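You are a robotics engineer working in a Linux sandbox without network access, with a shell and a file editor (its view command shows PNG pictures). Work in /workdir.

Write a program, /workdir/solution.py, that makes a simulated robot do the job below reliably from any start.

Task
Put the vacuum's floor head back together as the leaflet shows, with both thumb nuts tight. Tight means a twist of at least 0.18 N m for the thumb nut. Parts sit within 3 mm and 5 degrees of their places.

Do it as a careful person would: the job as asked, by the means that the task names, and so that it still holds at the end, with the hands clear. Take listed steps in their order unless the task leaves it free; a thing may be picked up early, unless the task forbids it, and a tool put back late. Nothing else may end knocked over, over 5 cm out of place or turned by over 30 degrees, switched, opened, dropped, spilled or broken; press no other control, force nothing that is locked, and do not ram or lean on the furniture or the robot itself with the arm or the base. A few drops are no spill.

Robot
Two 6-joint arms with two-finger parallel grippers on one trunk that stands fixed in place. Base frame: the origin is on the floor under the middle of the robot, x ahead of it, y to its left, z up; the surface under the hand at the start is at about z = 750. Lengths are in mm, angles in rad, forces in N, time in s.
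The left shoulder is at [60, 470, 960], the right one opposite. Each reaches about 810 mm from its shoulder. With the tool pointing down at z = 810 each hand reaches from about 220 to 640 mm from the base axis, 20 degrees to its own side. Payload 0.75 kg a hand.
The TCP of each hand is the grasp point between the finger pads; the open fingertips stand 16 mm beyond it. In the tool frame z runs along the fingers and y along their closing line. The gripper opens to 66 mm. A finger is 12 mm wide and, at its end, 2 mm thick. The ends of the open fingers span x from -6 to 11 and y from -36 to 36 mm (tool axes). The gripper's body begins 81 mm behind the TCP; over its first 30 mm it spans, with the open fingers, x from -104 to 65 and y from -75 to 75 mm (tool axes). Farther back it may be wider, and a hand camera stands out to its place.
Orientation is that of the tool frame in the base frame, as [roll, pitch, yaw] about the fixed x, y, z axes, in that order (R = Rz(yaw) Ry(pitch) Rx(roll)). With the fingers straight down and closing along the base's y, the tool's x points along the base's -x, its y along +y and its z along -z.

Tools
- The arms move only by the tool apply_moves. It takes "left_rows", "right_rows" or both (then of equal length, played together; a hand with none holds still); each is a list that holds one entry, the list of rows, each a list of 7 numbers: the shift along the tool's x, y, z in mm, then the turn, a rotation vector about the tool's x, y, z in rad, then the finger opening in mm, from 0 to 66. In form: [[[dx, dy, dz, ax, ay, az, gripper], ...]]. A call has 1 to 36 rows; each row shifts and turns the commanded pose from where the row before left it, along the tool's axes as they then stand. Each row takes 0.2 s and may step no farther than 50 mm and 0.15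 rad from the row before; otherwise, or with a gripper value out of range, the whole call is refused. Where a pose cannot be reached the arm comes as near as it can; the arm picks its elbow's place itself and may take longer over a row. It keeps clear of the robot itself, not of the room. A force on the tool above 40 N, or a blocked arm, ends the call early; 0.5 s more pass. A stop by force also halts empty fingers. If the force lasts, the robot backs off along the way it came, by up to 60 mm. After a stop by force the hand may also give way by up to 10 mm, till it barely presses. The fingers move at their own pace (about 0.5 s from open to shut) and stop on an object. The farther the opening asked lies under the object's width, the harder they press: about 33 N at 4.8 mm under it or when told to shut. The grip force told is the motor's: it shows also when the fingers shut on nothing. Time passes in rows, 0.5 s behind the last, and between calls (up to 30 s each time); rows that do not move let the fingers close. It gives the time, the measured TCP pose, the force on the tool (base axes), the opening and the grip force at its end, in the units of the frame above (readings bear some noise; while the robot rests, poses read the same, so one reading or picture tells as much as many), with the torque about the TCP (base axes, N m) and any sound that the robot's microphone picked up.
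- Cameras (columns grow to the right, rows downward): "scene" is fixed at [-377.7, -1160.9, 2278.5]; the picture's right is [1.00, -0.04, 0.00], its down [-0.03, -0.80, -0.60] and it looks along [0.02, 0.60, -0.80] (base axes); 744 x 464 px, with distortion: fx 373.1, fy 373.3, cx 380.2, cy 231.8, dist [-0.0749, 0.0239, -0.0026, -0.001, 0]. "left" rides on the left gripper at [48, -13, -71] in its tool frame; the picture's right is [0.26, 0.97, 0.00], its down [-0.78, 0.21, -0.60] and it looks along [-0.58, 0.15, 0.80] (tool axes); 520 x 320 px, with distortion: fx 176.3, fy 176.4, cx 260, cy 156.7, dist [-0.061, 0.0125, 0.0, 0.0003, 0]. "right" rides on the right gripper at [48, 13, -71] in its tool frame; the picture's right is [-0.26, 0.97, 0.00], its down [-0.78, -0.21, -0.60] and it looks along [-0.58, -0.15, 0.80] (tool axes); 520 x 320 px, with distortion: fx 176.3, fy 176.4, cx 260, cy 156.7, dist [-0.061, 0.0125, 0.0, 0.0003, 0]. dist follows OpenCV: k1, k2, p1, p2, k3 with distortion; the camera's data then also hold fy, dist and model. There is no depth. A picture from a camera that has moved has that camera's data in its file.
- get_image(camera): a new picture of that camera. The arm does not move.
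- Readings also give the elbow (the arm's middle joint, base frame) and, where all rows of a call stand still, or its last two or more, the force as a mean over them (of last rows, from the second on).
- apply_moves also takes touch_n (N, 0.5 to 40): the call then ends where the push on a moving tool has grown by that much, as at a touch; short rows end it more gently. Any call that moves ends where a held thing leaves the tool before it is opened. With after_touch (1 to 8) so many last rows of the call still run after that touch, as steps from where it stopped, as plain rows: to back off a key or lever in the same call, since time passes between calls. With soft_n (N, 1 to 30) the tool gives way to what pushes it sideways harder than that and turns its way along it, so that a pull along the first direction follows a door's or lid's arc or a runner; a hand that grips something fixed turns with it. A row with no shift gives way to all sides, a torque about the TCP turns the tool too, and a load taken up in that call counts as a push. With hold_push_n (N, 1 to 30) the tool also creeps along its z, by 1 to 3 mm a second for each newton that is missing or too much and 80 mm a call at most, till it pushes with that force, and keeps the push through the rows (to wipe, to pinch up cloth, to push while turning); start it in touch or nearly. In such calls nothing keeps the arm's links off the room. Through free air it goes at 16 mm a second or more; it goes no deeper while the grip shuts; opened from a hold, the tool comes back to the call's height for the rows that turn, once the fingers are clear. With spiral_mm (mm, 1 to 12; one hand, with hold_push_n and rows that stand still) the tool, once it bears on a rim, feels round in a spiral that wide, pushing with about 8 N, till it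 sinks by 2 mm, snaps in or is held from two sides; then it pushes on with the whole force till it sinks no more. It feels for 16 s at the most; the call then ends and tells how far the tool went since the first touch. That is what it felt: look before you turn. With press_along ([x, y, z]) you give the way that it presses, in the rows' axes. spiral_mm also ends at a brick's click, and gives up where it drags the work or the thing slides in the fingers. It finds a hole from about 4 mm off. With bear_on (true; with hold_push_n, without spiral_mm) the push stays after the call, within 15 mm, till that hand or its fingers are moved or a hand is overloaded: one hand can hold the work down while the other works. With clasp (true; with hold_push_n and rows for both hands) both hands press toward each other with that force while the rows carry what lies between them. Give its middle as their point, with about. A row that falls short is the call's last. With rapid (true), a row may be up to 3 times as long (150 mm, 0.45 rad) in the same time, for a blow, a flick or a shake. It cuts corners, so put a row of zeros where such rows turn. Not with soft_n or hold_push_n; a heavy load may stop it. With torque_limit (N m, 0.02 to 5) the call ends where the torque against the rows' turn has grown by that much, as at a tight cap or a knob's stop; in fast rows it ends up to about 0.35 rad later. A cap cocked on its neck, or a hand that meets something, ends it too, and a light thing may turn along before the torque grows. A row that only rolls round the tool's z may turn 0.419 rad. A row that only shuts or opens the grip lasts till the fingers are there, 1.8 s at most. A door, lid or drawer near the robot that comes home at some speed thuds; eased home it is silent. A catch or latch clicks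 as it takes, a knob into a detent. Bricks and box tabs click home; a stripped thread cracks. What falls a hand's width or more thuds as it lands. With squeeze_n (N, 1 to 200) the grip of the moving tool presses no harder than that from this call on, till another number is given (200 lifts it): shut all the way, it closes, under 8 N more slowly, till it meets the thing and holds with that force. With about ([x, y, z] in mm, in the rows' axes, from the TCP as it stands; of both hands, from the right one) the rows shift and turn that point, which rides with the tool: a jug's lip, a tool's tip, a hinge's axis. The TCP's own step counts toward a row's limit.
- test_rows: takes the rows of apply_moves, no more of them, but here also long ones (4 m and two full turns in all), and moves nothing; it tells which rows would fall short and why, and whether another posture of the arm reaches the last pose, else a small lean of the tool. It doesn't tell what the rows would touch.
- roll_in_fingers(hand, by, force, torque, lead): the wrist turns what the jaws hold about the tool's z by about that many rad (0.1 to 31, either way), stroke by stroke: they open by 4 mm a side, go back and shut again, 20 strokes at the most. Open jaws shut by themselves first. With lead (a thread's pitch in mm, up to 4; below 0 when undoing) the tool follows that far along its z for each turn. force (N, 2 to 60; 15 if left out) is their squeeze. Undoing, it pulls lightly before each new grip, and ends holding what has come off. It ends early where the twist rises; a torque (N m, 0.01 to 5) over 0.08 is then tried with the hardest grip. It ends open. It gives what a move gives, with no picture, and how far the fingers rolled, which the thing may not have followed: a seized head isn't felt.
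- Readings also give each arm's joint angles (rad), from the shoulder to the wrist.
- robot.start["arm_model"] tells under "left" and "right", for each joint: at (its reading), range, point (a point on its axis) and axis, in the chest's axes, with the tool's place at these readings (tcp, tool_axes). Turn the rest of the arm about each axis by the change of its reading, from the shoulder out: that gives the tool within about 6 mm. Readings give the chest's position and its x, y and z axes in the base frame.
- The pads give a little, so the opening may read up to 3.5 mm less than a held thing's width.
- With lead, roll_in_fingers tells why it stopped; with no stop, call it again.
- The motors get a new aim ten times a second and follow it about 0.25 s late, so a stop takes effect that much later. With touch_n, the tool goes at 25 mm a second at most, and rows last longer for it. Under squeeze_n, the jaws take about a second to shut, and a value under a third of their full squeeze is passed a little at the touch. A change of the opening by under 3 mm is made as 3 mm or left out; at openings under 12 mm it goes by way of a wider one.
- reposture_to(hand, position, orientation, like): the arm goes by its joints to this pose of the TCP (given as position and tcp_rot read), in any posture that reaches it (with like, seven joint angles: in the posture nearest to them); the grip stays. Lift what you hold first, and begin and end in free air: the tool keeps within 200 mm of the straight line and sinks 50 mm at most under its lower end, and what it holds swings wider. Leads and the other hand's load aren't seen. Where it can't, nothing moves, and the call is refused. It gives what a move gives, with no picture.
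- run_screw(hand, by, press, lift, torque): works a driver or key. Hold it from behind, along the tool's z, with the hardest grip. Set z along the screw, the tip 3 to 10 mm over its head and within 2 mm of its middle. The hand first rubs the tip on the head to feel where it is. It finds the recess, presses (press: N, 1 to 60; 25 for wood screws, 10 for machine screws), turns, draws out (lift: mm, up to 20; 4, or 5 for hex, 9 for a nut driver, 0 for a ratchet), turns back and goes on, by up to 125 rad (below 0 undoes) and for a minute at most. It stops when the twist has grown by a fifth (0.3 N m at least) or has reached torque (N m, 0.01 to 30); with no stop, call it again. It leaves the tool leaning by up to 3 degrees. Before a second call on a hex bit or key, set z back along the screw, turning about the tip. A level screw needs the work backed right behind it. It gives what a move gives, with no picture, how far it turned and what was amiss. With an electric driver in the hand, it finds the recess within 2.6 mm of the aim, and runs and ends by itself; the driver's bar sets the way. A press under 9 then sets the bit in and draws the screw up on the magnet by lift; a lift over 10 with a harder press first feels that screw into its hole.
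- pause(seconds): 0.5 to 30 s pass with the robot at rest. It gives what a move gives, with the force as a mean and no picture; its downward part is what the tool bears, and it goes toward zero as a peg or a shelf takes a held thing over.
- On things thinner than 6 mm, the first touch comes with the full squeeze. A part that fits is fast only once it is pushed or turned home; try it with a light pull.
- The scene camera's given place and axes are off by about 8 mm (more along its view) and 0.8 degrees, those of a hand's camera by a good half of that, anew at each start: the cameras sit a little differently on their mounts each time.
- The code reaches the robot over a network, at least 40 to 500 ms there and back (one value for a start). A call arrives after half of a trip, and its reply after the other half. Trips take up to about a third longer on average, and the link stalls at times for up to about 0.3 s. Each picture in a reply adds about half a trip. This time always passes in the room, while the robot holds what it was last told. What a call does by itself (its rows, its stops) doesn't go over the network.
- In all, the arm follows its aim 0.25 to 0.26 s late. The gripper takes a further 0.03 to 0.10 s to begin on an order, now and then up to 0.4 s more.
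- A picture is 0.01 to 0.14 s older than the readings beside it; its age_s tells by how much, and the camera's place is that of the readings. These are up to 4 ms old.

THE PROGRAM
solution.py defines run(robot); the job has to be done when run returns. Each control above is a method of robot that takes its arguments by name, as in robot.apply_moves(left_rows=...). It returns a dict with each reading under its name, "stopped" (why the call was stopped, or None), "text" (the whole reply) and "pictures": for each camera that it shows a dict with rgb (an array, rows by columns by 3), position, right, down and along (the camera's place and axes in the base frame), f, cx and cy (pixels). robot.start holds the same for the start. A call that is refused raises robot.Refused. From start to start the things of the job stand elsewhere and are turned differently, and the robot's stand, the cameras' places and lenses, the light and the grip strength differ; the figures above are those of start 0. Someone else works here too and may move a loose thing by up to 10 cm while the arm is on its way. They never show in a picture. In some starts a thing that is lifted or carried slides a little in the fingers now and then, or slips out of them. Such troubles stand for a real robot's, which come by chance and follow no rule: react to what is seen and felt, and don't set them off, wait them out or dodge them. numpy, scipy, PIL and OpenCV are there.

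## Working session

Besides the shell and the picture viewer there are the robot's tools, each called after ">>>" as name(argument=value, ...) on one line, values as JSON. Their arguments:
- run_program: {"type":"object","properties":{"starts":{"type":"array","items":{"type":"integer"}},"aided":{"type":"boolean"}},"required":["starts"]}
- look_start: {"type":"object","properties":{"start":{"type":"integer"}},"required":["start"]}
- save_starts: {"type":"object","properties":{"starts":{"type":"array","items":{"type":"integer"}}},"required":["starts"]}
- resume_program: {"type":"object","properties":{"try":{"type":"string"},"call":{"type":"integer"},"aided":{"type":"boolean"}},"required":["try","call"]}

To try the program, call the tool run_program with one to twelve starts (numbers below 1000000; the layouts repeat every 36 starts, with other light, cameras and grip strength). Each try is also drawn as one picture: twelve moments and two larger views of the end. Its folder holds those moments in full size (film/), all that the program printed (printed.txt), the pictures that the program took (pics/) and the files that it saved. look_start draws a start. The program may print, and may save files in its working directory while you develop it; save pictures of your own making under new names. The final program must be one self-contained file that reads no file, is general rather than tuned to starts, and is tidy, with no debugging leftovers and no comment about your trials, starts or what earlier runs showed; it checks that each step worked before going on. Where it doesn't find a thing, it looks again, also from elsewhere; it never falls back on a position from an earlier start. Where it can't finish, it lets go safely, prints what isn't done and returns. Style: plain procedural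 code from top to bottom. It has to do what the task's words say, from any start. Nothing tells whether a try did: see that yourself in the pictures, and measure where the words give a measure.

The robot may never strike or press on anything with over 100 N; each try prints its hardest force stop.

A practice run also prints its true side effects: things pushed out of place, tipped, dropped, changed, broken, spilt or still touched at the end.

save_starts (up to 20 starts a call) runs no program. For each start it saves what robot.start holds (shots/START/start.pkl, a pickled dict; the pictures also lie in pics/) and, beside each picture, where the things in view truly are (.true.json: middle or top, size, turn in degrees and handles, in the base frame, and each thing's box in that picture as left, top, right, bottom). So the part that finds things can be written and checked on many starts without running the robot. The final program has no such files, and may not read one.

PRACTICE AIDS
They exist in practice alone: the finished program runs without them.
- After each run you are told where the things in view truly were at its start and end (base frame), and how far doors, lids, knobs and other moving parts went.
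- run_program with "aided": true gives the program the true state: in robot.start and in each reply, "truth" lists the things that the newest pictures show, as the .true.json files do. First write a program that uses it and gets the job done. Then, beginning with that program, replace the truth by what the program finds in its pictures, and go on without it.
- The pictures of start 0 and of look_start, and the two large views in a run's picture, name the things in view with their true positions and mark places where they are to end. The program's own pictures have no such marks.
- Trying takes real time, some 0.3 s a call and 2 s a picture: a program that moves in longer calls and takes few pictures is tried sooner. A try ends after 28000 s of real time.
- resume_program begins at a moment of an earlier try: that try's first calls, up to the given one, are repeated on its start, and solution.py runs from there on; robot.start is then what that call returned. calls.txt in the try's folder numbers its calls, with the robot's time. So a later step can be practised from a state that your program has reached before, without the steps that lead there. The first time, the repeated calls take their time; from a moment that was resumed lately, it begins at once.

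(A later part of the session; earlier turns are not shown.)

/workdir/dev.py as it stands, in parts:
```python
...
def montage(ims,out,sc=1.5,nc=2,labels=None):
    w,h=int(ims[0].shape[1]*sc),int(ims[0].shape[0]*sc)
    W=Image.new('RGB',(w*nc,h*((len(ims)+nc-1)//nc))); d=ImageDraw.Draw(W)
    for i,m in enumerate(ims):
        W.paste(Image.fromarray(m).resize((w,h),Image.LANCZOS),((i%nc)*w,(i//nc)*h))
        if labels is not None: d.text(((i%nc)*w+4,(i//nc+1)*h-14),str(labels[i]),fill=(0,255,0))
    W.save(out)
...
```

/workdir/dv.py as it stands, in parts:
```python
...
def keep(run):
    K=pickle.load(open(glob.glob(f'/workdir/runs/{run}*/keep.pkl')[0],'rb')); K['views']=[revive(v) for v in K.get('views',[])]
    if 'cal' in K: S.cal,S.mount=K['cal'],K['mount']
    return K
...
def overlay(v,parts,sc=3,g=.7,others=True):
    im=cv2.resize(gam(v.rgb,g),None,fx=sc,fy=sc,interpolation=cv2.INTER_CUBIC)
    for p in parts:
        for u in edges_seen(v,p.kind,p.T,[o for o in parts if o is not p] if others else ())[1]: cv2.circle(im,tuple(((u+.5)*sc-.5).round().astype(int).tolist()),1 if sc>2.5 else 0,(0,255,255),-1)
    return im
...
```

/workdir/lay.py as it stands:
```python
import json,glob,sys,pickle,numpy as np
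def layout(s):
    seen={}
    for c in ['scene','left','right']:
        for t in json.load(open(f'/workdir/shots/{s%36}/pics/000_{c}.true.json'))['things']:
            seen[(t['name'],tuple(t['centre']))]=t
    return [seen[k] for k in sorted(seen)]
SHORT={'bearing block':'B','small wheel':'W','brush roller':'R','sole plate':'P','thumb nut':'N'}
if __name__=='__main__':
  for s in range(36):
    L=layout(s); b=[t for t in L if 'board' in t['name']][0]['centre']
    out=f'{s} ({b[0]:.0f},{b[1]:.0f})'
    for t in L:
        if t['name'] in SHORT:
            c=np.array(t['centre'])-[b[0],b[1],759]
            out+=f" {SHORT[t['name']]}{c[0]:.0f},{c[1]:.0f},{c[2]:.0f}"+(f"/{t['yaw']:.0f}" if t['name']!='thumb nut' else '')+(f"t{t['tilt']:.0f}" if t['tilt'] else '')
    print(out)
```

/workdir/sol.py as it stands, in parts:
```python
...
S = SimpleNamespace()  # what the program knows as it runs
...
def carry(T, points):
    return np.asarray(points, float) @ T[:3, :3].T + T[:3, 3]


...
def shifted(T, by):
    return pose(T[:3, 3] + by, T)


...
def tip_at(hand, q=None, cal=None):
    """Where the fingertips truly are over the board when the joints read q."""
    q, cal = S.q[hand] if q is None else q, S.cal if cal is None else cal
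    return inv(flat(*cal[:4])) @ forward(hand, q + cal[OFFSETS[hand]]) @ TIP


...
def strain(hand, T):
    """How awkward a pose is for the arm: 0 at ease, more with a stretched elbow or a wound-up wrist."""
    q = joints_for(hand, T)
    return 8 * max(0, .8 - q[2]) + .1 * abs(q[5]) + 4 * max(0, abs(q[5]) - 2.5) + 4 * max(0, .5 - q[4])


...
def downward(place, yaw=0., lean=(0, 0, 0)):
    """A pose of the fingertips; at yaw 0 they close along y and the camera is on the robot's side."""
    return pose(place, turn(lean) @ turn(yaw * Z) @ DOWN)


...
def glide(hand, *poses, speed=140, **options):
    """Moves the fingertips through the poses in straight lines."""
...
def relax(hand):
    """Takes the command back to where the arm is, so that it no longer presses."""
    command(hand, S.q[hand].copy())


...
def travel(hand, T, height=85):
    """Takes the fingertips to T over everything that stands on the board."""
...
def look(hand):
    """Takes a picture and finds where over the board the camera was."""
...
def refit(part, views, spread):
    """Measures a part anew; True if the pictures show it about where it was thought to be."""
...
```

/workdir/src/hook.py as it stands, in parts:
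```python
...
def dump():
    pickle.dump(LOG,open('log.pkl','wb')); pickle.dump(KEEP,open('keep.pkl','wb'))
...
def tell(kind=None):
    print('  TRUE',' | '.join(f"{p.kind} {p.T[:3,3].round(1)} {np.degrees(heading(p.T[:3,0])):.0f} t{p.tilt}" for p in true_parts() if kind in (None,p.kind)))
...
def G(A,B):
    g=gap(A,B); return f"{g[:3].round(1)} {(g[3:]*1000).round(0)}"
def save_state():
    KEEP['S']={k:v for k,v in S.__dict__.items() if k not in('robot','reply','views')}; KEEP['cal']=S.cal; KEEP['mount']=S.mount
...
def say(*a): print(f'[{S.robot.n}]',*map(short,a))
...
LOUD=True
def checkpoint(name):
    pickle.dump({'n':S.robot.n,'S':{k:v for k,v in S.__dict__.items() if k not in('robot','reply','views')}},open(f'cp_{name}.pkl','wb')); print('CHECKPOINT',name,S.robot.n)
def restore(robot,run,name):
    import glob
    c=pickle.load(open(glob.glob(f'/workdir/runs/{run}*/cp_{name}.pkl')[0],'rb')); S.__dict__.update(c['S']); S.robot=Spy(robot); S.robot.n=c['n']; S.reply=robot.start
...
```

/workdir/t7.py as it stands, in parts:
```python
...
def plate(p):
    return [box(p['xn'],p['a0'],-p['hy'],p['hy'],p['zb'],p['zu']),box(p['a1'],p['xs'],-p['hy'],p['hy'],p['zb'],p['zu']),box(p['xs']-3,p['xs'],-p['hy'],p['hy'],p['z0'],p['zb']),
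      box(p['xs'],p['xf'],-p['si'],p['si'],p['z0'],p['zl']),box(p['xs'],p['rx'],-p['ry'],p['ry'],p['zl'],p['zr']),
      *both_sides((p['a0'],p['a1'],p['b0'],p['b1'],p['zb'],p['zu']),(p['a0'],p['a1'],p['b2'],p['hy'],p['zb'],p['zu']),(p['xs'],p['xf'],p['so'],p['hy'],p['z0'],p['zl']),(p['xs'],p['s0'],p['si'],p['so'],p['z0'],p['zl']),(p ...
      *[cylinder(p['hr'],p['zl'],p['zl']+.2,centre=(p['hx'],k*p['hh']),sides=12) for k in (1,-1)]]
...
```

```bash
cd /workdir && cat src/e_find.py src/g_plan.py
```

```text
# ---------------------------------------------------------------- finding the board

def likely_middles(view):
    """The grid's crossings at which the board's middle would best explain the red in a picture."""
    red = (view.rgb[..., 0] > 2 * view.rgb[..., 1:].max(2) + 10).astype(np.float32)
    points = np.mgrid[-130:71:5, -165:166:5, 33:34].reshape(3, -1).T
    inside = (np.abs(points[:, 0] + 30) < 60) & (np.abs(points[:, 1]) < 125)
    cells = 50 * np.mgrid[-4:5, -4:5, 0:1].reshape(3, -1).T
    pixels = project(view, points + cells[:, None])
    scores = sample(view.free * (3 * red - 1), pixels, 0) @ inside - sample(view.free * red, pixels, 0) @ ~inside
    return [cells[i] for i in np.argsort(-scores)[:5] if scores[i] > 50]


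def find_board(hand, first_time=True):
    """Finds the grid, and by the red housing which of its crossings is the board's middle."""
    views, middle, side = [], np.zeros(3), SIDE[hand]
    S.grip[hand] = 66
    for y, yaw in ((100, 0), (170, -1.57), (110, -1.57), (140, -.8), (60, .4), (230, -1.57), (60, -1.2)):
        T = vantage(hand, middle + (-40, y * side, 0), 270, yaw * side)
        if T is None:
            continue
        travel(hand, T)
        views.append(photograph(hand))
        if first_time:
            find_mount(hand, views)
        view = views[-1]
        mask_fingers(view)
        found = fit_grid(view, camera_at(hand, view.q, S.cal), rough=True)
        if found is None:
            continue
        view.cam = found[0]
        cells = likely_middles(view)
        fits = [fit("housing", flat(*cell[:2]), [view], [2.5, 1.5, .5, 0, 0, .01])[1:] for cell in cells]
        shares = [share * min(1, count / 250) for share, count in fits] + [0, 0]
        say("board", hand, cells[:3], fits)
        best, second = np.argsort(shares)[:-3:-1]
        if shares[best] > .5 and shares[best] > shares[second] + .08 and (len(views) > 1 or not first_time):
            learn(view, shifted(view.cam, -cells[best]), found[1])
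            S.looked[hand] = view.q
            return
        middle = cells[0] if cells else middle
    raise Trouble("the board with the housing was not found")


def survey(hand):
    """Pictures of one hand's half of the board, from above."""
    side, views = SIDE[hand], []
    for x, y, yaw in ((170, 230, 0), (70, 230, 0), (-50, 230, 0), (-170, 230, 0),
                      (0, 420, -1.57), (0, 300, -1.57), (0, 170, -1.57), (0, 40, -1.57)):
        T = vantage(hand, (x, y * side, 0), 290, yaw * side)
        if T is not None:
            travel(hand, T)
            views.append(look(hand))
    return views


def begin(robot):
    S.robot, S.out, S.held = robot, None, None
    S.housing, S.parts = SimpleNamespace(kind="housing", T=flat(-1.5, 0)), []
    S.q, S.width, S.grip = {}, {}, {hand: 66 for hand in HANDS}
    read(robot.start)
    S.aim, S.looked = dict(S.q), dict(S.q)
    S.mount = {hand: inv(forward(hand, S.q[hand]) @ TIP) @ camera_of(robot.start["pictures"][hand]) for hand in HANDS}
    S.cal = np.r_[520, 0, 759, np.zeros(25)]
    S.cov = np.diag(np.r_[150, 150, 2, .05, np.tile([.025] * 6 + [4] * 3 + [.006] * 3, 2)] ** 2)


# ---------------------------------------------------------------- planning a grip

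BOARD = box(-190, 190, -440, 440, -9, 0)
FIXTURES = [*both_sides((-106, -94, 100, 138, 0, 8), (-106, -80, 126, 138, 0, 8),  # the housing's nest
                        (31, 43, 100, 138, 0, 8), (10, 43, 126, 138, 0, 8)),
            cylinder(19, 30, 94, ALONG_X, (0, 20), sides=12),  # the housing's neck
            *[box(x - 3, x + 3, y - 6, y + 6, 0, 5) for x in (-14, 14) for y in (225, 365)],  # chocks
            *[box(x - 3, x + 3, y - 12, y + 12, 0, 5) for x in (-95, -125) for y in (-210, -290)],
            *[box(x0, x1, y - 5, y + 5, 0, z) for x0, x1, z in ((-15, 25, 19), (45, 105, 9)) for y in (-220, -370)]]
STANDING = {"block": 18, "wheel": 20, "roller": 15.5, "nut": 6, "plate": 7}  # height of the middle at rest


def clearance(points, but=None):
    """How far each point is from the parts and fixtures."""
    room = -depth_in(FIXTURES, points)
    for part in [S.housing, *S.parts]:
        form = SHAPES[part.kind]
        if part is not but and norm(points - part.T[:3, 3]).min() < form.size + 40:
            room = np.minimum(room, -depth_in(form.solids, carry(inv(part.T), points)))
    return room


def gripper(opening):
    """Points on the fingers and on the front of the gripper's body, about the fingertips."""
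    back = np.array([0, 3, 6, 10, 14, 19, 24, 30, 37, 45, 55, 66.])[:, None, None]
    x, y = np.linspace(0, 1, 5)[:, None], np.linspace(0, 1, 3)
    finger = np.stack(np.broadcast_arrays(-4.5 - .37 * back + x * (9.5 + .57 * back),
                                          opening / 2 + .1 * back + y * (2 + .33 * back), -back), -1).reshape(-1, 3)
    body = np.mgrid[-107:63:13, -75:76:15, -97:-96].reshape(3, -1).T
    camera = np.mgrid[28:69:10, -35:36:14, -78:-77].reshape(3, -1).T
    return np.r_[finger, finger * [1, -1, 1], body, camera]


def finger_room(T, opening, part):
    """How much room the gripper has at T, leaving aside the part that it takes."""
    points = carry(T, gripper(opening))
    floor = np.minimum(points[:, 2] + 9, -depth_in([BOARD], points)).min()
    return clearance(points, part).min() if floor > 1.2 else 0


def level(v):
    return unit(np.cross(Z, v) + 1e-6 * X)


def holds(part):
    """Where a part can be gripped: point, closing line, width, depth past the point, and if that suits its seat."""
    middle, (x, y, z) = part.T[:3, 3], part.T[:3, :3].T
    if part.kind == "block":
        return [(middle, x, 12, 8, True), (middle, x, 12, -4, False), (middle, y, 47, 0, False),
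                (middle, y, 47, -9, False)]
    if part.kind == "wheel":
        return [(middle, x, 14, -9, True), (middle, level(x), 40, 1, False)]
    if part.kind == "roller":
        return [(middle + along * x, level(x), 30, 1, abs(along) < 20) for along in (0, 15, -15, 35, -35)]
    if part.kind == "plate":
        return [(carry(part.T, (13, 0, 0)), y, 28, 1.7, True)]
    across = level(z)
    return ([(middle, turn(a * z) @ across, 26, 2.5, True) for a in np.arange(6) * np.pi / 6]
            + [(middle, across, 26, -1, False), (middle, z, 12, -4, False)])


def grasps(part):
    """All ways to take a part that an arm reaches with room for the fingers, the easiest first."""
    found = []
    for rank, (point, closing, width, depth, seats) in enumerate(holds(part)):
        if abs(closing[2]) > .3:
            continue
        for lean in np.arange(-7, 8) * np.pi / 28:
            z = turn(lean * closing) @ unit(closing * closing[2] - Z)
            for y in (closing, -closing):
                T = pose(point + depth * z, np.c_[np.cross(y, z), y, z])
                hands = [hand for hand in HANDS if reaches(hand, T, before(T), shifted(T, 30 * Z))]
                for spare in (18, 10, 6) if hands else ():
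                    opening = min(66, width + spare)
                    room = finger_room(T, opening, part)
                    if room > 1.5:
                        cost = 4 * abs(lean) + 3 / min(room, 8) + 6 / spare + rank * (part.kind != "nut") / 2
                        found += [SimpleNamespace(hand=hand, T=T, opening=opening, width=width, seats=seats,
                                                  cost=cost + strain(hand, T)) for hand in hands]
                        break
    return sorted(found, key=lambda grasp: grasp.cost)


def before(T):
    """The pose from which the fingers go in to T."""
    return backed(T, max(45, (58 - T[2, 3]) / -T[2, 2]))


def grip_of(part, tip):
    """The part's pose about the fingertips; a round part is turned in itself so that it counts as upright."""
    grip = inv(tip) @ part.T
    up = -grip[2, :3]
    if part.kind in ("wheel", "roller"):
        return grip @ pose(R=turn(np.arctan2(-up[1], up[2]) * X))
    if part.kind == "nut" and up[2] < 0:
        return grip @ pose(R=DOWN)
    return grip


def headings(kind):
    """The turns about z that leave a part looking the same."""
    return {"plate": [0], "nut": np.arange(12) * np.pi / 6}.get(kind, [0, np.pi])


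def seating(hand, kind, grip, seat):
    """The strain and the pose of the easiest way into a seat for a part that is held so; or None."""
    options = []
    for yaw in headings(kind):
        T = seat.T @ flat(0, 0, 0, yaw)
        tip = S.housing.T @ T @ inv(grip)
        lean = np.arccos(min(1, -tip[2, 2]))
        if lean < {"nut": .1, "block": .3}.get(kind, .5) and reaches(hand, tip, shifted(tip, 40 * Z)):
            options.append((strain(hand, tip), T))
    return min(options, key=lambda option: option[0], default=None)


def resting_poses(part, grip):
    """Turns in which a held part may be put down, with what each costs; upright is best."""
    poses = [(0, np.eye(3), STANDING[part.kind])]
    if part.kind == "block":
        poses += [(4, turn(a * Y), 6) for a in (np.pi / 2, -np.pi / 2)]
    return [(cost + 2 * (1 + (grip[:3, :3] @ R.T)[2, 2]), R, height) for cost, R, height in poses
            if (grip[:3, :3] @ R.T)[2, 2] < -.65]


def free_place(hand, part, grip, opening, taker):
    """A free place on the mat where a held part can be put down, best within the taker's reach."""
    spots = np.array([(x, y, 0.) for x in (-160, -145, -130, -70, -30, 10, 60, 110) for y in np.arange(-380, 381, 20)])
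    room = np.min([clearance(spots + height * Z, part) for height in (3, 15)], 0)
    takes = np.array([reaches(taker, downward(spot), downward(spot + 60 * Z)) for spot in spots])
    costs = 20 * ~takes + norm(spots - part.T[:3, 3]) / 300 + 60 / np.clip(room, 1, 45) + (spots[:, 0] < -150) / 4
    poses, form = resting_poses(part, grip), SHAPES[part.kind]
    options = sorted((costs[i] + cost, i, k) for i in np.flatnonzero(room > 20) for k, (cost, _, _) in enumerate(poses))
    for cost, i, k in options[:80]:
        places = [flat(*spots[i, :2], poses[k][2], yaw) @ pose(R=poses[k][1]) for yaw in np.arange(8) * np.pi / 4]
        places = [T for T in places if reaches(hand, T @ inv(grip), before(T @ inv(grip)))]
        for T in sorted(places, key=lambda T: strain(hand, T @ inv(grip))):
            points = carry(T, form.points[::5])
            if (clearance(points, part).min() > 6 and np.all(np.abs(points[:, :2]) < [182, 432])
                    and finger_room(T @ inv(grip), opening, part) > 5):
                return cost + strain(hand, T @ inv(grip)), T
    return None


def plan(part, seat):
    """A grasp that takes the part straight to its seat; failing that, one that takes it to a better place."""
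    options = grasps(part)
    direct = []
    for grasp in options if seat else ():
        found = grasp.seats and grasp.hand in seat.hands and seating(grasp.hand, part.kind, grip_of(part, grasp.T), seat)
        if found and found[0] < 3:
            direct.append((grasp.cost + found[0], grasp))
    if direct:
        best = min(direct, key=lambda option: option[0])[1]
        best.direct = True
        return best
    best = None
    for grasp in options:
        if best is not None and grasp.cost > best.total - 1.3:
            break
        taker = seat.hands[0] if seat else grasp.hand
        found = free_place(grasp.hand, part, grip_of(part, grasp.T), grasp.opening, taker)
        if found and (best is None or grasp.cost + found[0] < best.total):
            best, grasp.total, grasp.direct, grasp.taker = grasp, grasp.cost + found[0], False, taker
    if best is None:
        raise Trouble(f"there is no way to take the {part.kind}")
    return best
```

```bash
cd /workdir && cat src/h_hand.py src/i_board.py src/hook.py xs.py x6.py x8.py
```

```text
# ---------------------------------------------------------------- taking and putting down

def others(part):
    return [other for other in [S.housing, *S.parts]
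            if other is not part and norm(other.T[:3, 3] - part.T[:3, 3]) < 300]


def refit(part, views, spread):
    """Measures a part anew; True if the pictures show it about where it was thought to be."""
    T, share, count = fit(part.kind, part.T, views, spread, others(part))
    note("refit", part, T, share, count, views)
    if share > .45 and count > 15:
        part.T = T
    return share > .45 and count > 15


def measure_held(hand, part):
    """Measures how the part sits between the fingers, and gives the picture."""
    view = look(hand)
    part.T = view.tip @ part.grip
    spread = [1.5, .2, 1.5, .005, 0, .005] if part.kind == "wheel" else [1.5, .5, 1.5, .02, .1, .02]
    T, share, count = fit(part.kind, part.T, [view], spread, others(part), view.tip)
    note("held", part, T, share, count, [view])
    if share > .4 and count > 15:
        part.T = T
        part.grip = grip_of(part, view.tip)
    return view


def take(part, seat):
    """Picks a part up, and gives the grasp."""
    for _ in range(3):
        grasp, guess = plan(part, seat), part.T
        S.grip[grasp.hand] = 66
        travel(grasp.hand, before(grasp.T))
        if not refit(part, [look(grasp.hand)], [3, 3, .7, .01, .01, .1]):
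            raise Trouble(f"the {part.kind} is not where it was")
        grasp.T, error = part.T @ inv(guess) @ grasp.T, gap(guess, part.T)
        if (norm(error[:3]) < 6 and norm(error[3:]) < .2 and reaches(grasp.hand, grasp.T)
                and finger_room(grasp.T, grasp.opening, part) > 1):
            break
    else:
        raise Trouble(f"no grip on the {part.kind} was settled")
    hand, T = grasp.hand, grasp.T
    S.grip[hand] = grasp.opening
    glide(hand, before(T), backed(T, 22), speed=60)
    for back in (14, 7):
        creep(hand, backed(T, back)[:3, 3])
    settle(hand, T[:3, 3], 1, .7)
    width = jaws(hand, 0)
    say("took", part.kind, hand, grasp.direct, G(tip_at(hand), T), "width", width)
    if not -5 < width - grasp.width < 3:
        raise Trouble(f"the fingers missed the {part.kind}")
    part.grip = grip_of(part, tip_at(hand))
    part.grip[1, 3] *= part.kind == "plate"
    S.held = part
    glide(hand, raised(hand, shifted(tip_at(hand), 25 * Z), 0), raised(hand, tip_at(hand), 75), speed=80)
    measure_held(hand, part)
    return grasp


def bring(hand, part, T, height):
    """Moves a held part to that height over the pose T, setting it straight first if need be."""
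    tip = shifted(T, height * Z) @ inv(part.grip)
    if norm(gap(tip_at(hand), tip)[3:]) > .015:
        glide(hand, shifted(tip, 4 * Z), speed=40)
    settle(hand, tip[:3, 3])


def lower(hand, part, T, *heights):
    for height in heights:
        creep(hand, (shifted(T, height * Z) @ inv(part.grip))[:3, 3])
    part.T = tip_at(hand) @ part.grip


def let_go(hand, spare=8):
    """Opens the fingers a little and draws them back."""
    relax(hand)
    jaws(hand, min(66, S.width[hand] + 2 + spare))
    S.held = None
    glide(hand, raised(hand, before(tip_at(hand)), 0), speed=50)


def put_down(hand, part, opening, taker):
    found = free_place(hand, part, part.grip, opening, taker)
    if found is None:
        raise Trouble(f"there is no free place for the {part.kind}")
    T = found[1]
    travel(hand, shifted(T, 30 * Z) @ inv(part.grip))
    measure_held(hand, part)
    bring(hand, part, T, 10)
    lower(hand, part, T, 4, -1)
    let_go(hand)
    part.T = T


# ---------------------------------------------------------------- the steps of the leaflet

def hover(hand, part, place, height):
    """Holds the part over a pose in the housing and measures both."""
    travel(hand, shifted(S.housing.T @ place, height * Z) @ inv(part.grip))
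    view = measure_held(hand, part)
    S.housing.T = flat(-1.5, 0)
    if not refit(S.housing, [view], [2.5, 1.5, 0, 0, 0, .01]):
        raise Trouble("the housing is not in its nest")


def insert_block(hand, part, place):
    """Dips one lower corner of the block into the slot, draws it into the slot's corner and stands it up."""
    side = SIDE[hand]
    corner, vertex = np.array([-38, 109.9 * side, 40]), np.array([23.5, -6 * side, -18])

    def at(x, y, z, tilt=1., rock=1., twist=.025):
        R = turn(-twist * side * Z) @ turn(.18 * tilt * side * X) @ turn(.09 * rock * Y)
        return pose(corner + [x, -y * side, z] - R @ vertex, R @ place[:3, :3])

    def tip(*where):
        return S.housing.T @ at(*where) @ inv(part.grip)

    for _ in range(3):
        hover(hand, part, at(-2, -3.5, 0), 10)
        bring(hand, part, S.housing.T @ at(-2, -3.5, 0), 3)
        creep(hand, tip(-2, -3.5, -2.5)[:3, 3])
        glide(hand, tip(1, 2, -4), tip(1.5, 2, -6, .8, 0), tip(1.5, 2, -7, .6, 0, -.03), tip(1.5, 2, -7.5, .3, 0, .03),
              tip(1, 1.5, -8, 0, 0, -.025), tip(1, 1, -9, 0, 0, 0), speed=15, free=False)
        measure_held(hand, part)
        say("block z", part.T[2, 3])
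        if part.T[2, 3] < 52:
            glide(hand, tip(-.5, -.5, -38, 0, 0, 0), speed=40, free=False)
            return let_go(hand)
        relax(hand)
        glide(hand, shifted(tip_at(hand), 15 * Z), speed=40)
    raise Trouble("the block does not enter its slot")


def insert_roller(hand, part, place):
    hover(hand, part, place, 38)
    T = S.housing.T @ place
    bring(hand, part, T, 28)
    lower(hand, part, T, 20, 14, 9)
    say("roller", G(part.T, T))
    let_go(hand, 2)


def insert_wheel(hand, part, place):
    hover(hand, part, place, 36)
    T = S.housing.T @ place
    bring(hand, part, T, 28)
    lower(hand, part, T, 20, 10, 4, 0)
    say("wheel", G(part.T, T))
    let_go(hand)


def feel_onto_stud(hand, part, T, mouth, tilt, reach, depth):
    """Draws a tilted hole over a stud's top in sweeps until it hooks on, then levels and sinks it.

    T is the part's pose with the hole's mouth on the stud's top. Gives how far it has sunk."""
    top = carry(T, mouth)
    across = -outward(hand, top)
    out = np.cross(across, Z)

    def at(ahead, aside, down, lean=1., twist=0.):
        R = turn(twist * Z) @ turn(lean * tilt) @ T[:3, :3]
        place = top + (ahead - .4 * np.clip(down, 0, 4)) * out + aside * across - down * Z
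        return pose(place - R @ mouth, R) @ inv(part.grip)

    def sunk():
        return top[2] - carry(tip_at(hand) @ part.grip, mouth)[2]

    glide(hand, at(-reach - 9, 0, -12), speed=40)
    glide(hand, at(-reach - 3, 0, -4), speed=20)
    for ahead in np.arange(-reach, reach + 1.5, 1.25):
        glide(hand, at(ahead - .6, 1.5 + reach, 3), at(ahead, -1.5 - reach, 3.5), speed=10, free=False)
        d = carry(tip_at(hand) @ part.grip, mouth) - top
        say("sweep", d @ out, d @ across, d[2])
        if sunk() > 2:
            glide(hand, at(ahead, 0, 6, .5, .02), at(ahead, 0, 8, .3, -.02), at(0, 0, 9, 0, .015), at(0, 0, depth, 0),
                  speed=10, free=False)
            break
    return sunk()


def insert_plate(hand, part, place):
    T = shifted(S.housing.T @ place, 15 * Z)
    for reach in (2.5, 4, 6):
        travel(hand, shifted(T, 15 * Z) @ inv(part.grip))
        measure_held(hand, part)
        if feel_onto_stud(hand, part, T, np.array([28, 0, -7]), -.14 * Y, reach, 17) > 6:
            say("plate", G(tip_at(hand) @ part.grip, T))
            return let_go(hand)
        relax(hand)
        glide(hand, shifted(tip_at(hand), 15 * Z), speed=30)
    raise Trouble("the plate does not go over the studs")


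# ---------------------------------------------------------------- sliding the board

def shove(hand, way, down):
    """Moves the fingertips by way against the board's friction, bearing down with down N."""
    start, ahead, gone = tip_at(hand), 0, 0
    while gone < norm(way) - 10 and ahead < gone + 90:
        target = min(ahead, norm(way))
        q = joints_for(hand, shifted(start, unit(way) * target))
        force = (10 + (ahead - target) / 4) * unit(way) - down * Z
        command(hand, q + slopes(hand, q)[:, :3] @ force / STIFFNESS, step=.02)
        ahead, gone = ahead + 8, gap(start, tip_at(hand))[:3] @ unit(way)
        say("shove", ahead, G(start, tip_at(hand)), np.round(S.reply[hand + "_mean force"]))
    relax(hand)
    moved = gap(start, tip_at(hand))[:3]
    S.cal[:2] += (turn(S.cal[3] * Z) @ moved)[:2]


def haul_board(goal):
    """Draws the board to where both arms reach the whole housing, by the housing's near wall."""
    way = turn(-S.cal[3] * Z) @ np.r_[goal - S.cal[:2], 0]
    options = []
    for hand in HANDS:
        for y in np.arange(-90, 91, 10):
            for lean in (0, .1, .2, .3):
                for yaw in (np.pi / 2, -np.pi / 2):
                    T = downward(carry(S.housing.T, (-88, y, 10)), yaw, -lean * SIDE[hand] * X)
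                    if reaches(hand, T, before(T), shifted(T, way)) and finger_room(T, 24, S.housing) > 4:
                        twist = abs(np.cross(T[:3, 3], way)[2]) / 320 ** 2
                        options.append((10 * twist + lean + .05 * abs(joints_for(hand, T)[5]), len(options), hand, T))
    if not options:
        raise Trouble("the housing is out of reach")
    _, _, hand, T = min(options)
    say("haul", hand, way, T[:3, 3], T[:3, 2])
    S.grip[hand] = 24
    travel(hand, before(T))
    look(hand)
    glide(hand, before(T), backed(T, 12), speed=50)
    settle(hand, T[:3, 3], 1.5)
    if not 1 < jaws(hand, 0) < 10:
        raise Trouble("the fingers missed the housing's wall")
    shove(hand, way, 5)
    jaws(hand, 20)
    glide(hand, raised(hand, backed(tip_at(hand), 50), 0), speed=50)
    loosen_board(30)
    find_board(hand, first_time=False)


# ---- dev only
import pickle, time, traceback, os
np.set_printoptions(precision=2, suppress=True, linewidth=220)
LOG=[]
class Spy:
    def __init__(s,r): s.r=r; s.start=r.start; s.Refused=r.Refused; s.n=0; LOG.append(('start',{},r.start))
    def __getattr__(s,name):
        def f(**kw):
            out=getattr(s.r,name)(**kw); s.n+=1; LOG.append((name,kw,out))
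            if name!='get_image':
                ex=' | '.join(l for l in out['text'].split('\n') if not l.startswith(('left_','right_','chest','clock','stops so far')) and 'joints allow' not in l)
                if ex: print(f'   [{s.n}] {name}:',ex[:VERB])
            return out
        return f
VERB=260
KEEP={}
def dump():
    pickle.dump(LOG,open('log.pkl','wb')); pickle.dump(KEEP,open('keep.pkl','wb'))
def truth(cam='scene'):
    r=S.robot.get_image(camera=cam); T=r.get('truth') or []
    return T['things'] if isinstance(T,dict) else T
KIND={'bearing block':'block','small wheel':'wheel','brush roller':'roller','sole plate':'plate','thumb nut':'nut','floor head housing':'housing'}
def true_parts(L=None):
    L=L or truth()
    b=[t for t in L if 'board' in t['name']][0]; B=flat(*b['centre'][:2],759,np.radians(b['yaw']+90)); P=[]
    for t in L:
        k=KIND.get(t['name'])
        if k and k!='housing': P.append(SimpleNamespace(kind=k,T=inv(B)@flat(*t['centre'],np.radians(t['yaw']+(90 if k=='plate' else 0))),tilt=t['tilt']))
    return P
def tell(kind=None):
    print('  TRUE',' | '.join(f"{p.kind} {p.T[:3,3].round(1)} {np.degrees(heading(p.T[:3,0])):.0f} t{p.tilt}" for p in true_parts() if kind in (None,p.kind)))
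def store(v,parts=(),tag=''):
    KEEP.setdefault('views',[]).append({**{k:x for k,x in v.__dict__.items() if k in('hand','q','K','dist','width','located','cam','tip')},'rgb':v.rgb.astype(np.uint8),'free':v.free.astype(np.uint8),'parts':[SimpleNamespace(kind=p.kind,T=p.T.copy()) for p in parts],'tag':tag})
def G(A,B):
    g=gap(A,B); return f"{g[:3].round(1)} {(g[3:]*1000).round(0)}"
def save_state():
    KEEP['S']={k:v for k,v in S.__dict__.items() if k not in('robot','reply','views')}; KEEP['cal']=S.cal; KEEP['mount']=S.mount
def short(x):
    if isinstance(x,(float,np.floating)): return f'{x:.2f}' if abs(x)<3 else f'{x:.1f}'
    if isinstance(x,(list,tuple)): return '('+' '.join(map(short,x))+')'
    return str(x)
def say(*a): print(f'[{S.robot.n}]',*map(short,a))
def note(tag,part,T,share,count,views):
    if LOUD: say('  ',tag,part.kind,G(part.T,T),f'{share:.2f} {count}')
    for v in views: store(v,[SimpleNamespace(kind=part.kind,T=T)],f'{S.robot.n} {tag} {part.kind} {share:.2f}')
LOUD=True
def checkpoint(name):
    pickle.dump({'n':S.robot.n,'S':{k:v for k,v in S.__dict__.items() if k not in('robot','reply','views')}},open(f'cp_{name}.pkl','wb')); print('CHECKPOINT',name,S.robot.n)
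def restore(robot,run,name):
    import glob
    c=pickle.load(open(glob.glob(f'/workdir/runs/{run}*/cp_{name}.pkl')[0],'rb')); S.__dict__.update(c['S']); S.robot=Spy(robot); S.robot.n=c['n']; S.reply=robot.start
def spy(view,rough,miss,marks,information,odd,firm):
    if GRID or odd: say('     grid',int(rough),miss[:3].round(1),(miss[3:]*1000).round(),marks,float(np.sqrt(np.trace(np.linalg.inv(information)[:3,:3]))),'odd'*int(odd),'firm'*int(firm))
GRID=False
def seats():
    L=[]
    for kind,x,y,z,yaw in (('block',-62,116.4,22,np.pi/2),('roller',-62,0,24.2,np.pi/2),('wheel',-2,98.3,25.5,np.pi/2),('plate',-30,0,37,0),('nut',-2,52.3,40,0)):
        L+=[SimpleNamespace(kind=kind,T=flat(x,y*SIDE[h],z,yaw),hands=[h]) for h in HANDS] if y else [SimpleNamespace(kind=kind,T=flat(x,y,z,yaw),hands=list(HANDS))]
    return L
def install(seat):
    for _ in range(3):
        part=max([p for p in S.parts if p.kind==seat.kind and not p.done],key=lambda p:p.T[1,3]*SIDE[seat.hands[0]])
        try: g=take(part,seat)
        except Trouble as e:
            say(e); h=S.out; S.held=None; jaws(h,66); glide(h,raised(h,tip_at(h),80)); refit(part,[look(h)],[5,5,2,.03,.03,.1]); continue
        if g.direct:
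            place=seating(g.hand,part.kind,part.grip,seat)[1]
            globals()['insert_'+part.kind](g.hand,part,place); part.T=S.housing.T@place; part.done=True
            S.grip[g.hand]=66; travel(g.hand,shifted(tip_at(g.hand),10*Z)); v=look(g.hand); refit(part,[v],[1.5,1.5,2,.03,.03,.03]); tell(part.kind); return
        put_down(g.hand,part,g.opening,g.taker)
def seats():
    L=[]
    for kind,x,y,z,yaw in (('block',-62,116.4,22,np.pi/2),('roller',-62,0,24.2,np.pi/2),('wheel',-2,98.3,25.5,np.pi/2),('plate',-30,0,37,0),('nut',-2,52.3,40,0)):
        L+=[SimpleNamespace(kind=kind,T=flat(x,y*SIDE[h],z,yaw),hands=[h]) for h in HANDS] if y else [SimpleNamespace(kind=kind,T=flat(x,y,z,yaw),hands=list(HANDS))]
    return L
def install(seat):
    for _ in range(3):
        part=max([p for p in S.parts if p.kind==seat.kind and not p.done],key=lambda p:p.T[1,3]*SIDE[seat.hands[0]])
        g=take(part,seat)
        if g.direct:
            place=seating(g.hand,part.kind,part.grip,seat)
            globals()['insert_'+part.kind](g.hand,part,place); part.T=S.housing.T@place; part.done=True
            S.grip[g.hand]=66; travel(g.hand,shifted(tip_at(g.hand),10*Z)); v=look(g.hand); refit(part,[v],[1.5,1.5,2,.03,.03,.03]); tell(part.kind); return
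        put_down(g.hand,part,g.opening,g.taker)
def run(robot):
    begin(Spy(robot))
    try:
        S.parts=true_parts(); S.housing=SimpleNamespace(kind='housing',T=flat(-1.5,0)); S.held=None
        for p in S.parts: p.done=False
        for h in HANDS:
            find_board(h)
            for x,y,yaw in ((0,300,-1.57),(0,100,-1.57),(-120,230,0)): travel(h,vantage(h,(x,y*SIDE[h],0),250,yaw*SIDE[h])); look(h)
        checkpoint('found')
        haul_board(np.array([445.,0])); say(S.cal[:4]*[1,1,1,100]); checkpoint('hauled')
        for i,seat in enumerate(seats()[:6]):
            install(seat); checkpoint(f's{i}')
    except Exception: traceback.print_exc(file=__import__('sys').stdout)
    save_state(); dump()
def run(robot):
    global LOUD
    try:
        restore(robot,'030','plate'); h='right'; part=S.held
        insert_plate(h,part,seats()[5].T); part.T=S.housing.T@seats()[5].T; part.done=True
        S.grip[h]=66; travel(h,shifted(tip_at(h),10*Z)); v=look(h); refit(part,[v],[1.5,1.5,2,.03,.03,.03]); tell('plate'); checkpoint('s5')
        seat=seats()[7]
        part=max([p for p in S.parts if p.kind=='nut'],key=lambda p:p.T[1,3])
        g=take(part,seat); place=seating(h,'nut',part.grip,seat)[1]
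        hover(h,part,place,24); checkpoint('nut')
        T=shifted(S.housing.T@place,11*Z)
        for k in range(3):
            d=feel_onto_stud(h,part,T,np.array([0,0,-6]),.14*outward(h,T[:3,3]),2.5,9); measure_held(h,part); say(d,G(T,part.T)); tell('nut')
            relax(h); glide(h,shifted(tip_at(h),15*Z),speed=30)
    except Exception: traceback.print_exc(file=__import__('sys').stdout)
    save_state(); dump()
```

```bash
cd /workdir && ls; ls runs | tail -5; ls start0/pics; ls shots | head -50; cat runs/031_start0/printed.txt | tail -40; cat sv.py rp.py dv.py
```

```text
base.py
c008.pkl
c008b.pkl
dev.py
dims.py
dv.py
f1.pkl
f1.py
grid0.py
lay.py
mdl0.py
mk
mont.py
old
pics
plot.py
rp.py
runs
shots
sol.py
solution.py
src
start0
sv.py
t10.py
t11.py
t12.py
t13.py
t14.py
t2.py
t3.py
t4.py
t5.py
t6.py
t7.py
t8.py
t9.py
tab.py
x1.py
x2.py
x3.py
x4.py
x5.py
x6.py
x7.py
x8.py
xl.py
xs.py
027_start0
028_start0
029_start0
030_start0
031_start0
000_left.json
000_left.png
000_right.json
000_right.png
000_scene.json
000_scene.png
0
1
10
11
12
13
14
15
16
17
18
19
2
20
21
22
23
24
25
26
27
28
29
3
30
31
32
33
34
35
4
5
6
7
8
9
[217]    held plate [-0.2 -0.4  0.5] [ 3. 18.  2.] 0.58 470
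[220] sweep -2.57 0.74 0.49
[221] sweep -1.26 -1.16 -1.84
[222] sweep -1.44 -0.94 -3.1
[223] plate [-1.6 -1.5  7.2] [-8. 12. -2.]
[228]    refit plate [1.7 1.  4.3] [ -1. -71.  -0.] 0.79 638
  TRUE plate [-32.    1.4  41. ] -0 t5
CHECKPOINT s5 229
[231]    refit nut [ 0.7 -0.2 -0. ] [ 2. -1. 16.] 0.86 56
[240] took nut right True [-1.1 -0.  -0.2] [19. -3. -9.] width 23.5
[242]    held nut [ 0.3  0.4 -0.8] [ 7. -1. -0.] 0.75 37
[244]    held nut [ 0.2  0.2 -0.8] [-9. -2. -0.] 0.80 37
[244]    refit housing [-2.5 -0.9  0. ] [ 0.  0. -4.] 0.15 71
Traceback (most recent call last):
  File "solution.py", line 1306, in run
    hover(h,part,place,24); checkpoint('nut')
    ~~~~~^^^^^^^^^^^^^^^^^
  File "solution.py", line 1089, in hover
    raise Trouble("the housing is not in its nest")
<run_path>.Trouble: the housing is not in its nest
from dv import *
K=keep(sys.argv[1]); idx=[int(a) for a in sys.argv[2].split(',')] if len(sys.argv)>2 and sys.argv[2]!='-' else range(len(K['views']))
sc=float(sys.argv[3]) if len(sys.argv)>3 else .6
V=[K['views'][i] for i in idx]
montage([overlay(v,v.parts)[:660,180:1380] for v in V],'pics/a.png',sc,int(1900/(1200*sc)),[f'{i} {v.tag}' for i,v in zip(idx,V)])
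import pickle,glob,sys,os,importlib
class Fake:
    class Refused(Exception): pass
    def __init__(s,run,upto=None):
        s.L=pickle.load(open(glob.glob(f'/workdir/runs/{run}*/log.pkl')[0],'rb')); s.start=s.L[0][2]; s.i=0; s.upto=upto
    def __getattr__(s,name):
        def f(**kw):
            s.i+=1
            if s.i>=len(s.L) or s.i==s.upto: raise KeyboardInterrupt('end of log')
            n,k,out=s.L[s.i]
            if n!=name: raise KeyboardInterrupt(f'diverged at {s.i}: {name} vs {n}')
            return out
        return f
def replay(run,upto=None):
    import solution
    solution.dump=lambda:None; solution.checkpoint=lambda n:None
    try: solution.run(Fake(run,upto))
    except KeyboardInterrupt as e: print(e)
    return solution
if __name__=='__main__': replay(sys.argv[1])
import pickle,sys,os,time,glob,numpy as np,cv2
os.system('cd /workdir; cat src/[a-z]_*.py > sol.py')
from sol import *
from dev import montage,gam
from lay import layout
np.set_printoptions(precision=2,suppress=True,linewidth=220)
KIND={'bearing block':'block','small wheel':'wheel','brush roller':'roller','sole plate':'plate','thumb nut':'nut','floor head housing':'housing'}
def revive(v):
    v=SimpleNamespace(**v); v.rgb=v.rgb.astype(np.float32); v.free=v.free.astype(np.float32); v.smooth=cv2.GaussianBlur(v.rgb,(0,0),.6); return v
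def keep(run):
    K=pickle.load(open(glob.glob(f'/workdir/runs/{run}*/keep.pkl')[0],'rb')); K['views']=[revive(v) for v in K.get('views',[])]
    if 'cal' in K: S.cal,S.mount=K['cal'],K['mount']
    return K
def true_parts(L):
    b=[t for t in L if 'board' in t['name']][0]; B=flat(*b['centre'][:2],759,np.radians(b['yaw']+90)); P=[]
    for t in L:
        k=KIND.get(t['name'])
        if k=='housing': P.append(SimpleNamespace(kind=k,T=np.eye(4),tilt=0))
        elif k: P.append(SimpleNamespace(kind=k,T=inv(B)@flat(*t['centre'],np.radians(t['yaw']+(90 if k=='plate' else 0))),tilt=t['tilt']))
    return P
def overlay(v,parts,sc=3,g=.7,others=True):
    im=cv2.resize(gam(v.rgb,g),None,fx=sc,fy=sc,interpolation=cv2.INTER_CUBIC)
    for p in parts:
        for u in edges_seen(v,p.kind,p.T,[o for o in parts if o is not p] if others else ())[1]: cv2.circle(im,tuple(((u+.5)*sc-.5).round().astype(int).tolist()),1 if sc>2.5 else 0,(0,255,255),-1)
    return im
def crop(v,parts,place,half=40,sc=5,g=.6):
    c=project(v,np.array(place,float)).round().astype(int); im=np.pad(overlay(v,parts,sc,g),((200*sc,200*sc),(200*sc,200*sc),(0,0))); c=np.clip(c,-100,[620,420])+200
    return im[(c[1]-half)*sc:(c[1]+half)*sc,(c[0]-half)*sc:(c[0]+half)*sc]
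```

View /workdir/start0/pics/000_scene.png

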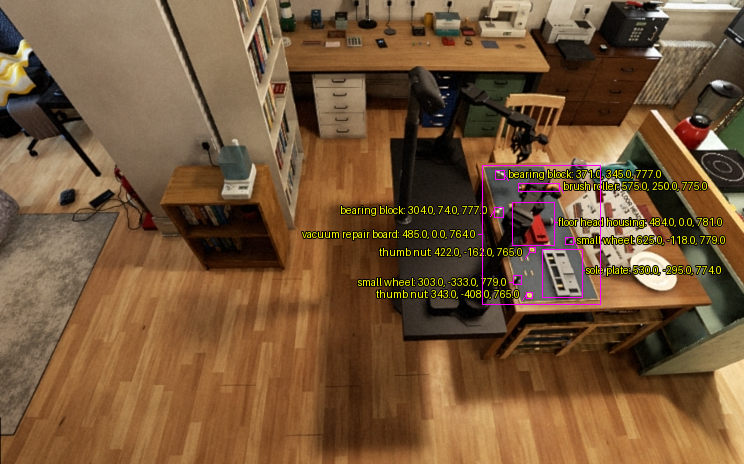

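```bash
cd /workdir && python -c "
from dv import *
K=keep('031')
for i,v in enumerate(K['views']): print(i,v.tag)
V=K['views']
montage([overlay(V[i],[],3) for i in (1,4)],'pics/a.png',.62,2)
"; cat dev.py | head -40; cat runs/031_start0/calls.txt | tail -32 | cut -c1-200
```

```text
0 217 held plate 0.58
1 228 refit plate 0.79
2 231 refit nut 0.86
3 242 held nut 0.75
4 244 held nut 0.80
5 244 refit housing 0.15
from base import *
from PIL import Image, ImageDraw
def load(run):
    L=pickle.load(open(f'runs/{run}/log.pkl','rb'))
    return [dict(tag=t,hand=c,pic=r['pictures'][c],rd=l,truth=r.get('truth')) for t,c,r,l in L if t!='mv']
def gam(a,g=0.6): return (255*(a/255.)**g).astype(np.uint8)
def montage(ims,out,sc=1.5,nc=2,labels=None):
    w,h=int(ims[0].shape[1]*sc),int(ims[0].shape[0]*sc)
    W=Image.new('RGB',(w*nc,h*((len(ims)+nc-1)//nc))); d=ImageDraw.Draw(W)
    for i,m in enumerate(ims):
        W.paste(Image.fromarray(m).resize((w,h),Image.LANCZOS),((i%nc)*w,(i//nc)*h))
        if labels is not None: d.text(((i%nc)*w+4,(i//nc+1)*h-14),str(labels[i]),fill=(0,255,0))
    W.save(out)
def cam_of(p):
    R=np.array([p['right'],p['down'],p['along']]).T; U,_,V=np.linalg.svd(R)
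    return np.array(p['position'],float),U@V
def proj(p,C,X):
    Y=(X-C[0])@C[1]; z=np.maximum(Y[...,2],1e-3); x=Y[...,0]/z; y=Y[...,1]/z; r2=np.minimum(x*x+y*y,5); k=p['dist']
    f=1+k[0]*r2+k[1]*r2*r2
    return np.stack([p['cx']+p['f']*(x*f+2*k[2]*x*y+k[3]*(r2+2*x*x)),p['cy']+p['fy']*(y*f+k[2]*(r2+2*y*y)+2*k[3]*x*y)],-1)
def rect(p,C,z,x0,x1,y0,y1,res=.5,img=None):
    xs=np.arange(x1,x0,-res); ys=np.arange(y1,y0,-res)
    X=np.stack([*np.meshgrid(xs,ys,indexing='ij'),np.full((len(xs),len(ys)),z)],-1)
    uv=proj(p,C,X).astype(np.float32)
    return cv2.remap(p['rgb'] if img is None else img,uv[...,0],uv[...,1],cv2.INTER_CUBIC)
def ticks(im,x0,x1,y0,y1,res,step=50,col=(0,255,0),full=False):
    im=im.copy()
    for x in np.arange(np.ceil(x0/step)*step,x1,step):
        v=int(round((x1-x)/res)); cv2.putText(im,str(int(x)),(0,v),0,.35,col)
        for y in np.arange(np.ceil(y0/step)*step,y1,step):
            u=int(round((y1-y)/res)); cv2.drawMarker(im,(u,v),col,cv2.MARKER_CROSS,4,1)
    for y in np.arange(np.ceil(y0/step)*step,y1,step):
        u=int(round((y1-y)/res)); cv2.putText(im,str(int(y)),(u,10),0,.35,col)
    return im
def ridge(rgb,s=1.1):
    g=np.log(cv2.GaussianBlur(rgb.astype(np.float32).mean(2),(0,0),s)+8)
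    a=cv2.Sobel(g,-1,2,0,ksize=1); b=cv2.Sobel(g,-1,0,2,ksize=1); c=cv2.Sobel(g,-1,1,1,ksize=3)/4
    return -(a+b)/2+np.sqrt(((a-b)/2)**2+c*c)
213 455.8 s get_image
214 460.1 s apply_moves
215 460.5 s get_image
216 462.4 s apply_moves
217 462.9 s get_image
218 465.7 s apply_moves
219 467.7 s apply_moves
220 471.2 s apply_moves
221 474.3 s apply_moves
222 477.6 s apply_moves
223 483.1 s apply_moves
224 484.9 s apply_moves
225 486.6 s apply_moves
226 488.9 s apply_moves
227 490.6 s apply_moves
228 491.1 s get_image
229 491.9 s get_image
230 500.4 s apply_moves
231 500.9 s get_image
232 503.4 s apply_moves
233 505.3 s apply_moves
234 507.3 s apply_moves
235 509.2 s apply_moves
236 511.0 s apply_moves
237 512.8 s apply_moves
238 514.5 s apply_moves
239 516.2 s apply_moves
240 518.3 s apply_moves
241 520.7 s apply_moves
242 521.2 s get_image
243 524.5 s apply_moves
244 525.0 s get_image
```

View /workdir/pics/a.png

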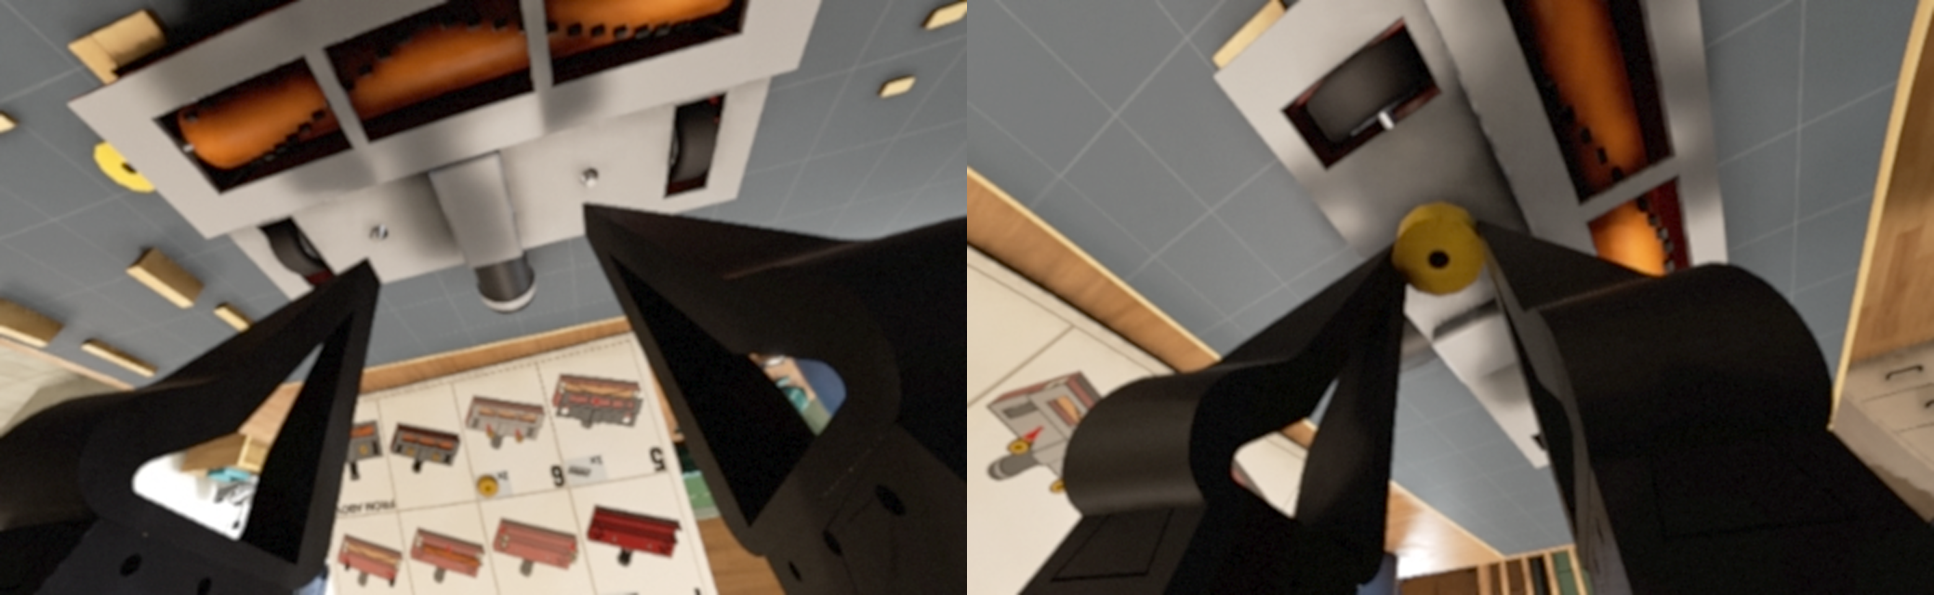

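```bash
cd /workdir && cat > x8.py <<'EOF'
def press_on(hand,place,depth=10):
    T=min([downward(place,yaw) for yaw in (0,np.pi/2,-np.pi/2)],key=lambda T:strain(hand,T))
    S.grip[hand]=0
    travel(hand,shifted(T,20*Z)); glide(hand,shifted(T,-depth*Z),speed=20,free=False); say('pressed',G(T,tip_at(hand)),S.reply[hand+'_mean force'])
    relax(hand); glide(hand,shifted(T,20*Z),speed=40)
def run(robot):
    global LOUD
    try:
        restore(robot,'031','s5'); h='right'; plate=[p for p in S.parts if p.kind=='plate'][0]
        for d in (4,10,16):
            press_on(h,carry(plate.T,(28,0,5.6)),d); tell('plate')
            S.grip[h]=66; travel(h,shifted(tip_at(h),25*Z)); v=look(h); refit(plate,[v],[1.5,1.5,2,.03,.03,.03]); say(plate.T[:3,3])
            if plate.T[2,3]<38: break
        checkpoint('s5')
    except Exception: traceback.print_exc(file=__import__('sys').stdout)
    save_state(); dump()
EOF
./mk xs.py x8.py
```

```text
(no output)
```

>>> resume_program(try="031_start0", call=229, aided=true)

```text
start 0: the program ran to its end; ended at 492 s after 0 calls; force stops 0; side effects: none; picture: runs/032_start0/film.png
truly, at the start (base frame, mm): bearing block middle [371.0, 345.0, 777.0], turned 52.0 degrees; small wheel middle [303.0, -333.0, 779.0], turned -46.0 degrees; bearing block middle [304.0, 74.0, 777.0], turned 138.0 degrees; small wheel middle [625.0, -118.0, 779.0], turned 130.0 degrees; brush roller middle [575.0, 250.0, 775.0], turned -178.0 degrees; sole plate middle [530.0, -295.0, 774.0], turned -90.0 degrees; thumb nut middle [343.0, -408.0, 765.0], turned -4.0 degrees; thumb nut middle [422.0, -162.0, 765.0], turned 165.0 degrees; floor head housing middle [484.0, 0.0, 781.0], turned -90.0 degrees; vacuum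 repair board middle [485.0, 0.0, 764.0], turned -90.0 degrees
truly, at the end (base frame, mm): bearing block middle [400.0, 117.0, 781.0], turned 89.0 degrees; small wheel middle [456.0, -99.0, 785.0], turned -91.0 degrees; bearing block middle [397.0, -116.0, 781.0], turned 89.0 degrees; small wheel middle [459.0, 98.0, 785.0], turned -91.0 degrees; brush roller middle [398.0, 2.0, 783.0], turned 89.0 degrees; sole plate middle [430.0, 1.0, 800.0], turned -91.0 degrees; thumb nut middle [316.0, -408.0, 765.0], turned -4.0 degrees; thumb nut middle [398.0, -163.0, 765.0], turned 165.0 degrees; floor head housing middle [458.0, -1.0, 781.0], turned -91.0 degrees; vacuum repair board middle [462.0, -1.0, 764.0], turned -91.0 degrees; floor head leaflet middle [798.0, -95.0, 883.0], turned -86.0 degrees; dice tower kit board middle [576.0, 0.0, 466.0], turned -90.0 degrees
Traceback (most recent call last):
  File "solution.py", line 1307, in run
    press_on(h,carry(plate.T,(28,0,5.6)),d); tell('plate')
    ~~~~~~~~^^^^^^^^^^^^^^^^^^^^^^^^^^^^^^^
  File "solution.py", line 1300, in press_on
    travel(hand,shifted(T,20*Z)); glide(hand,shifted(T,-depth*Z),speed=20,free=False); say('pressed',G(T,tip_at(hand)),S.reply[hand+'_mean force'])
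    ~~~~~~^^^^^^^^^^^^^^^^^^^^^^
  File "solution.py", line 298, in travel
    glide(hand, *stops, T)
    ~~~~~^^^^^^^^^^^^^^^^^
  File "solution.py", line 224, in glide
    raise Trouble(f"the {hand} arm cannot reach far enough")
<run_path>.Trouble: the right arm cannot reach far enough
```

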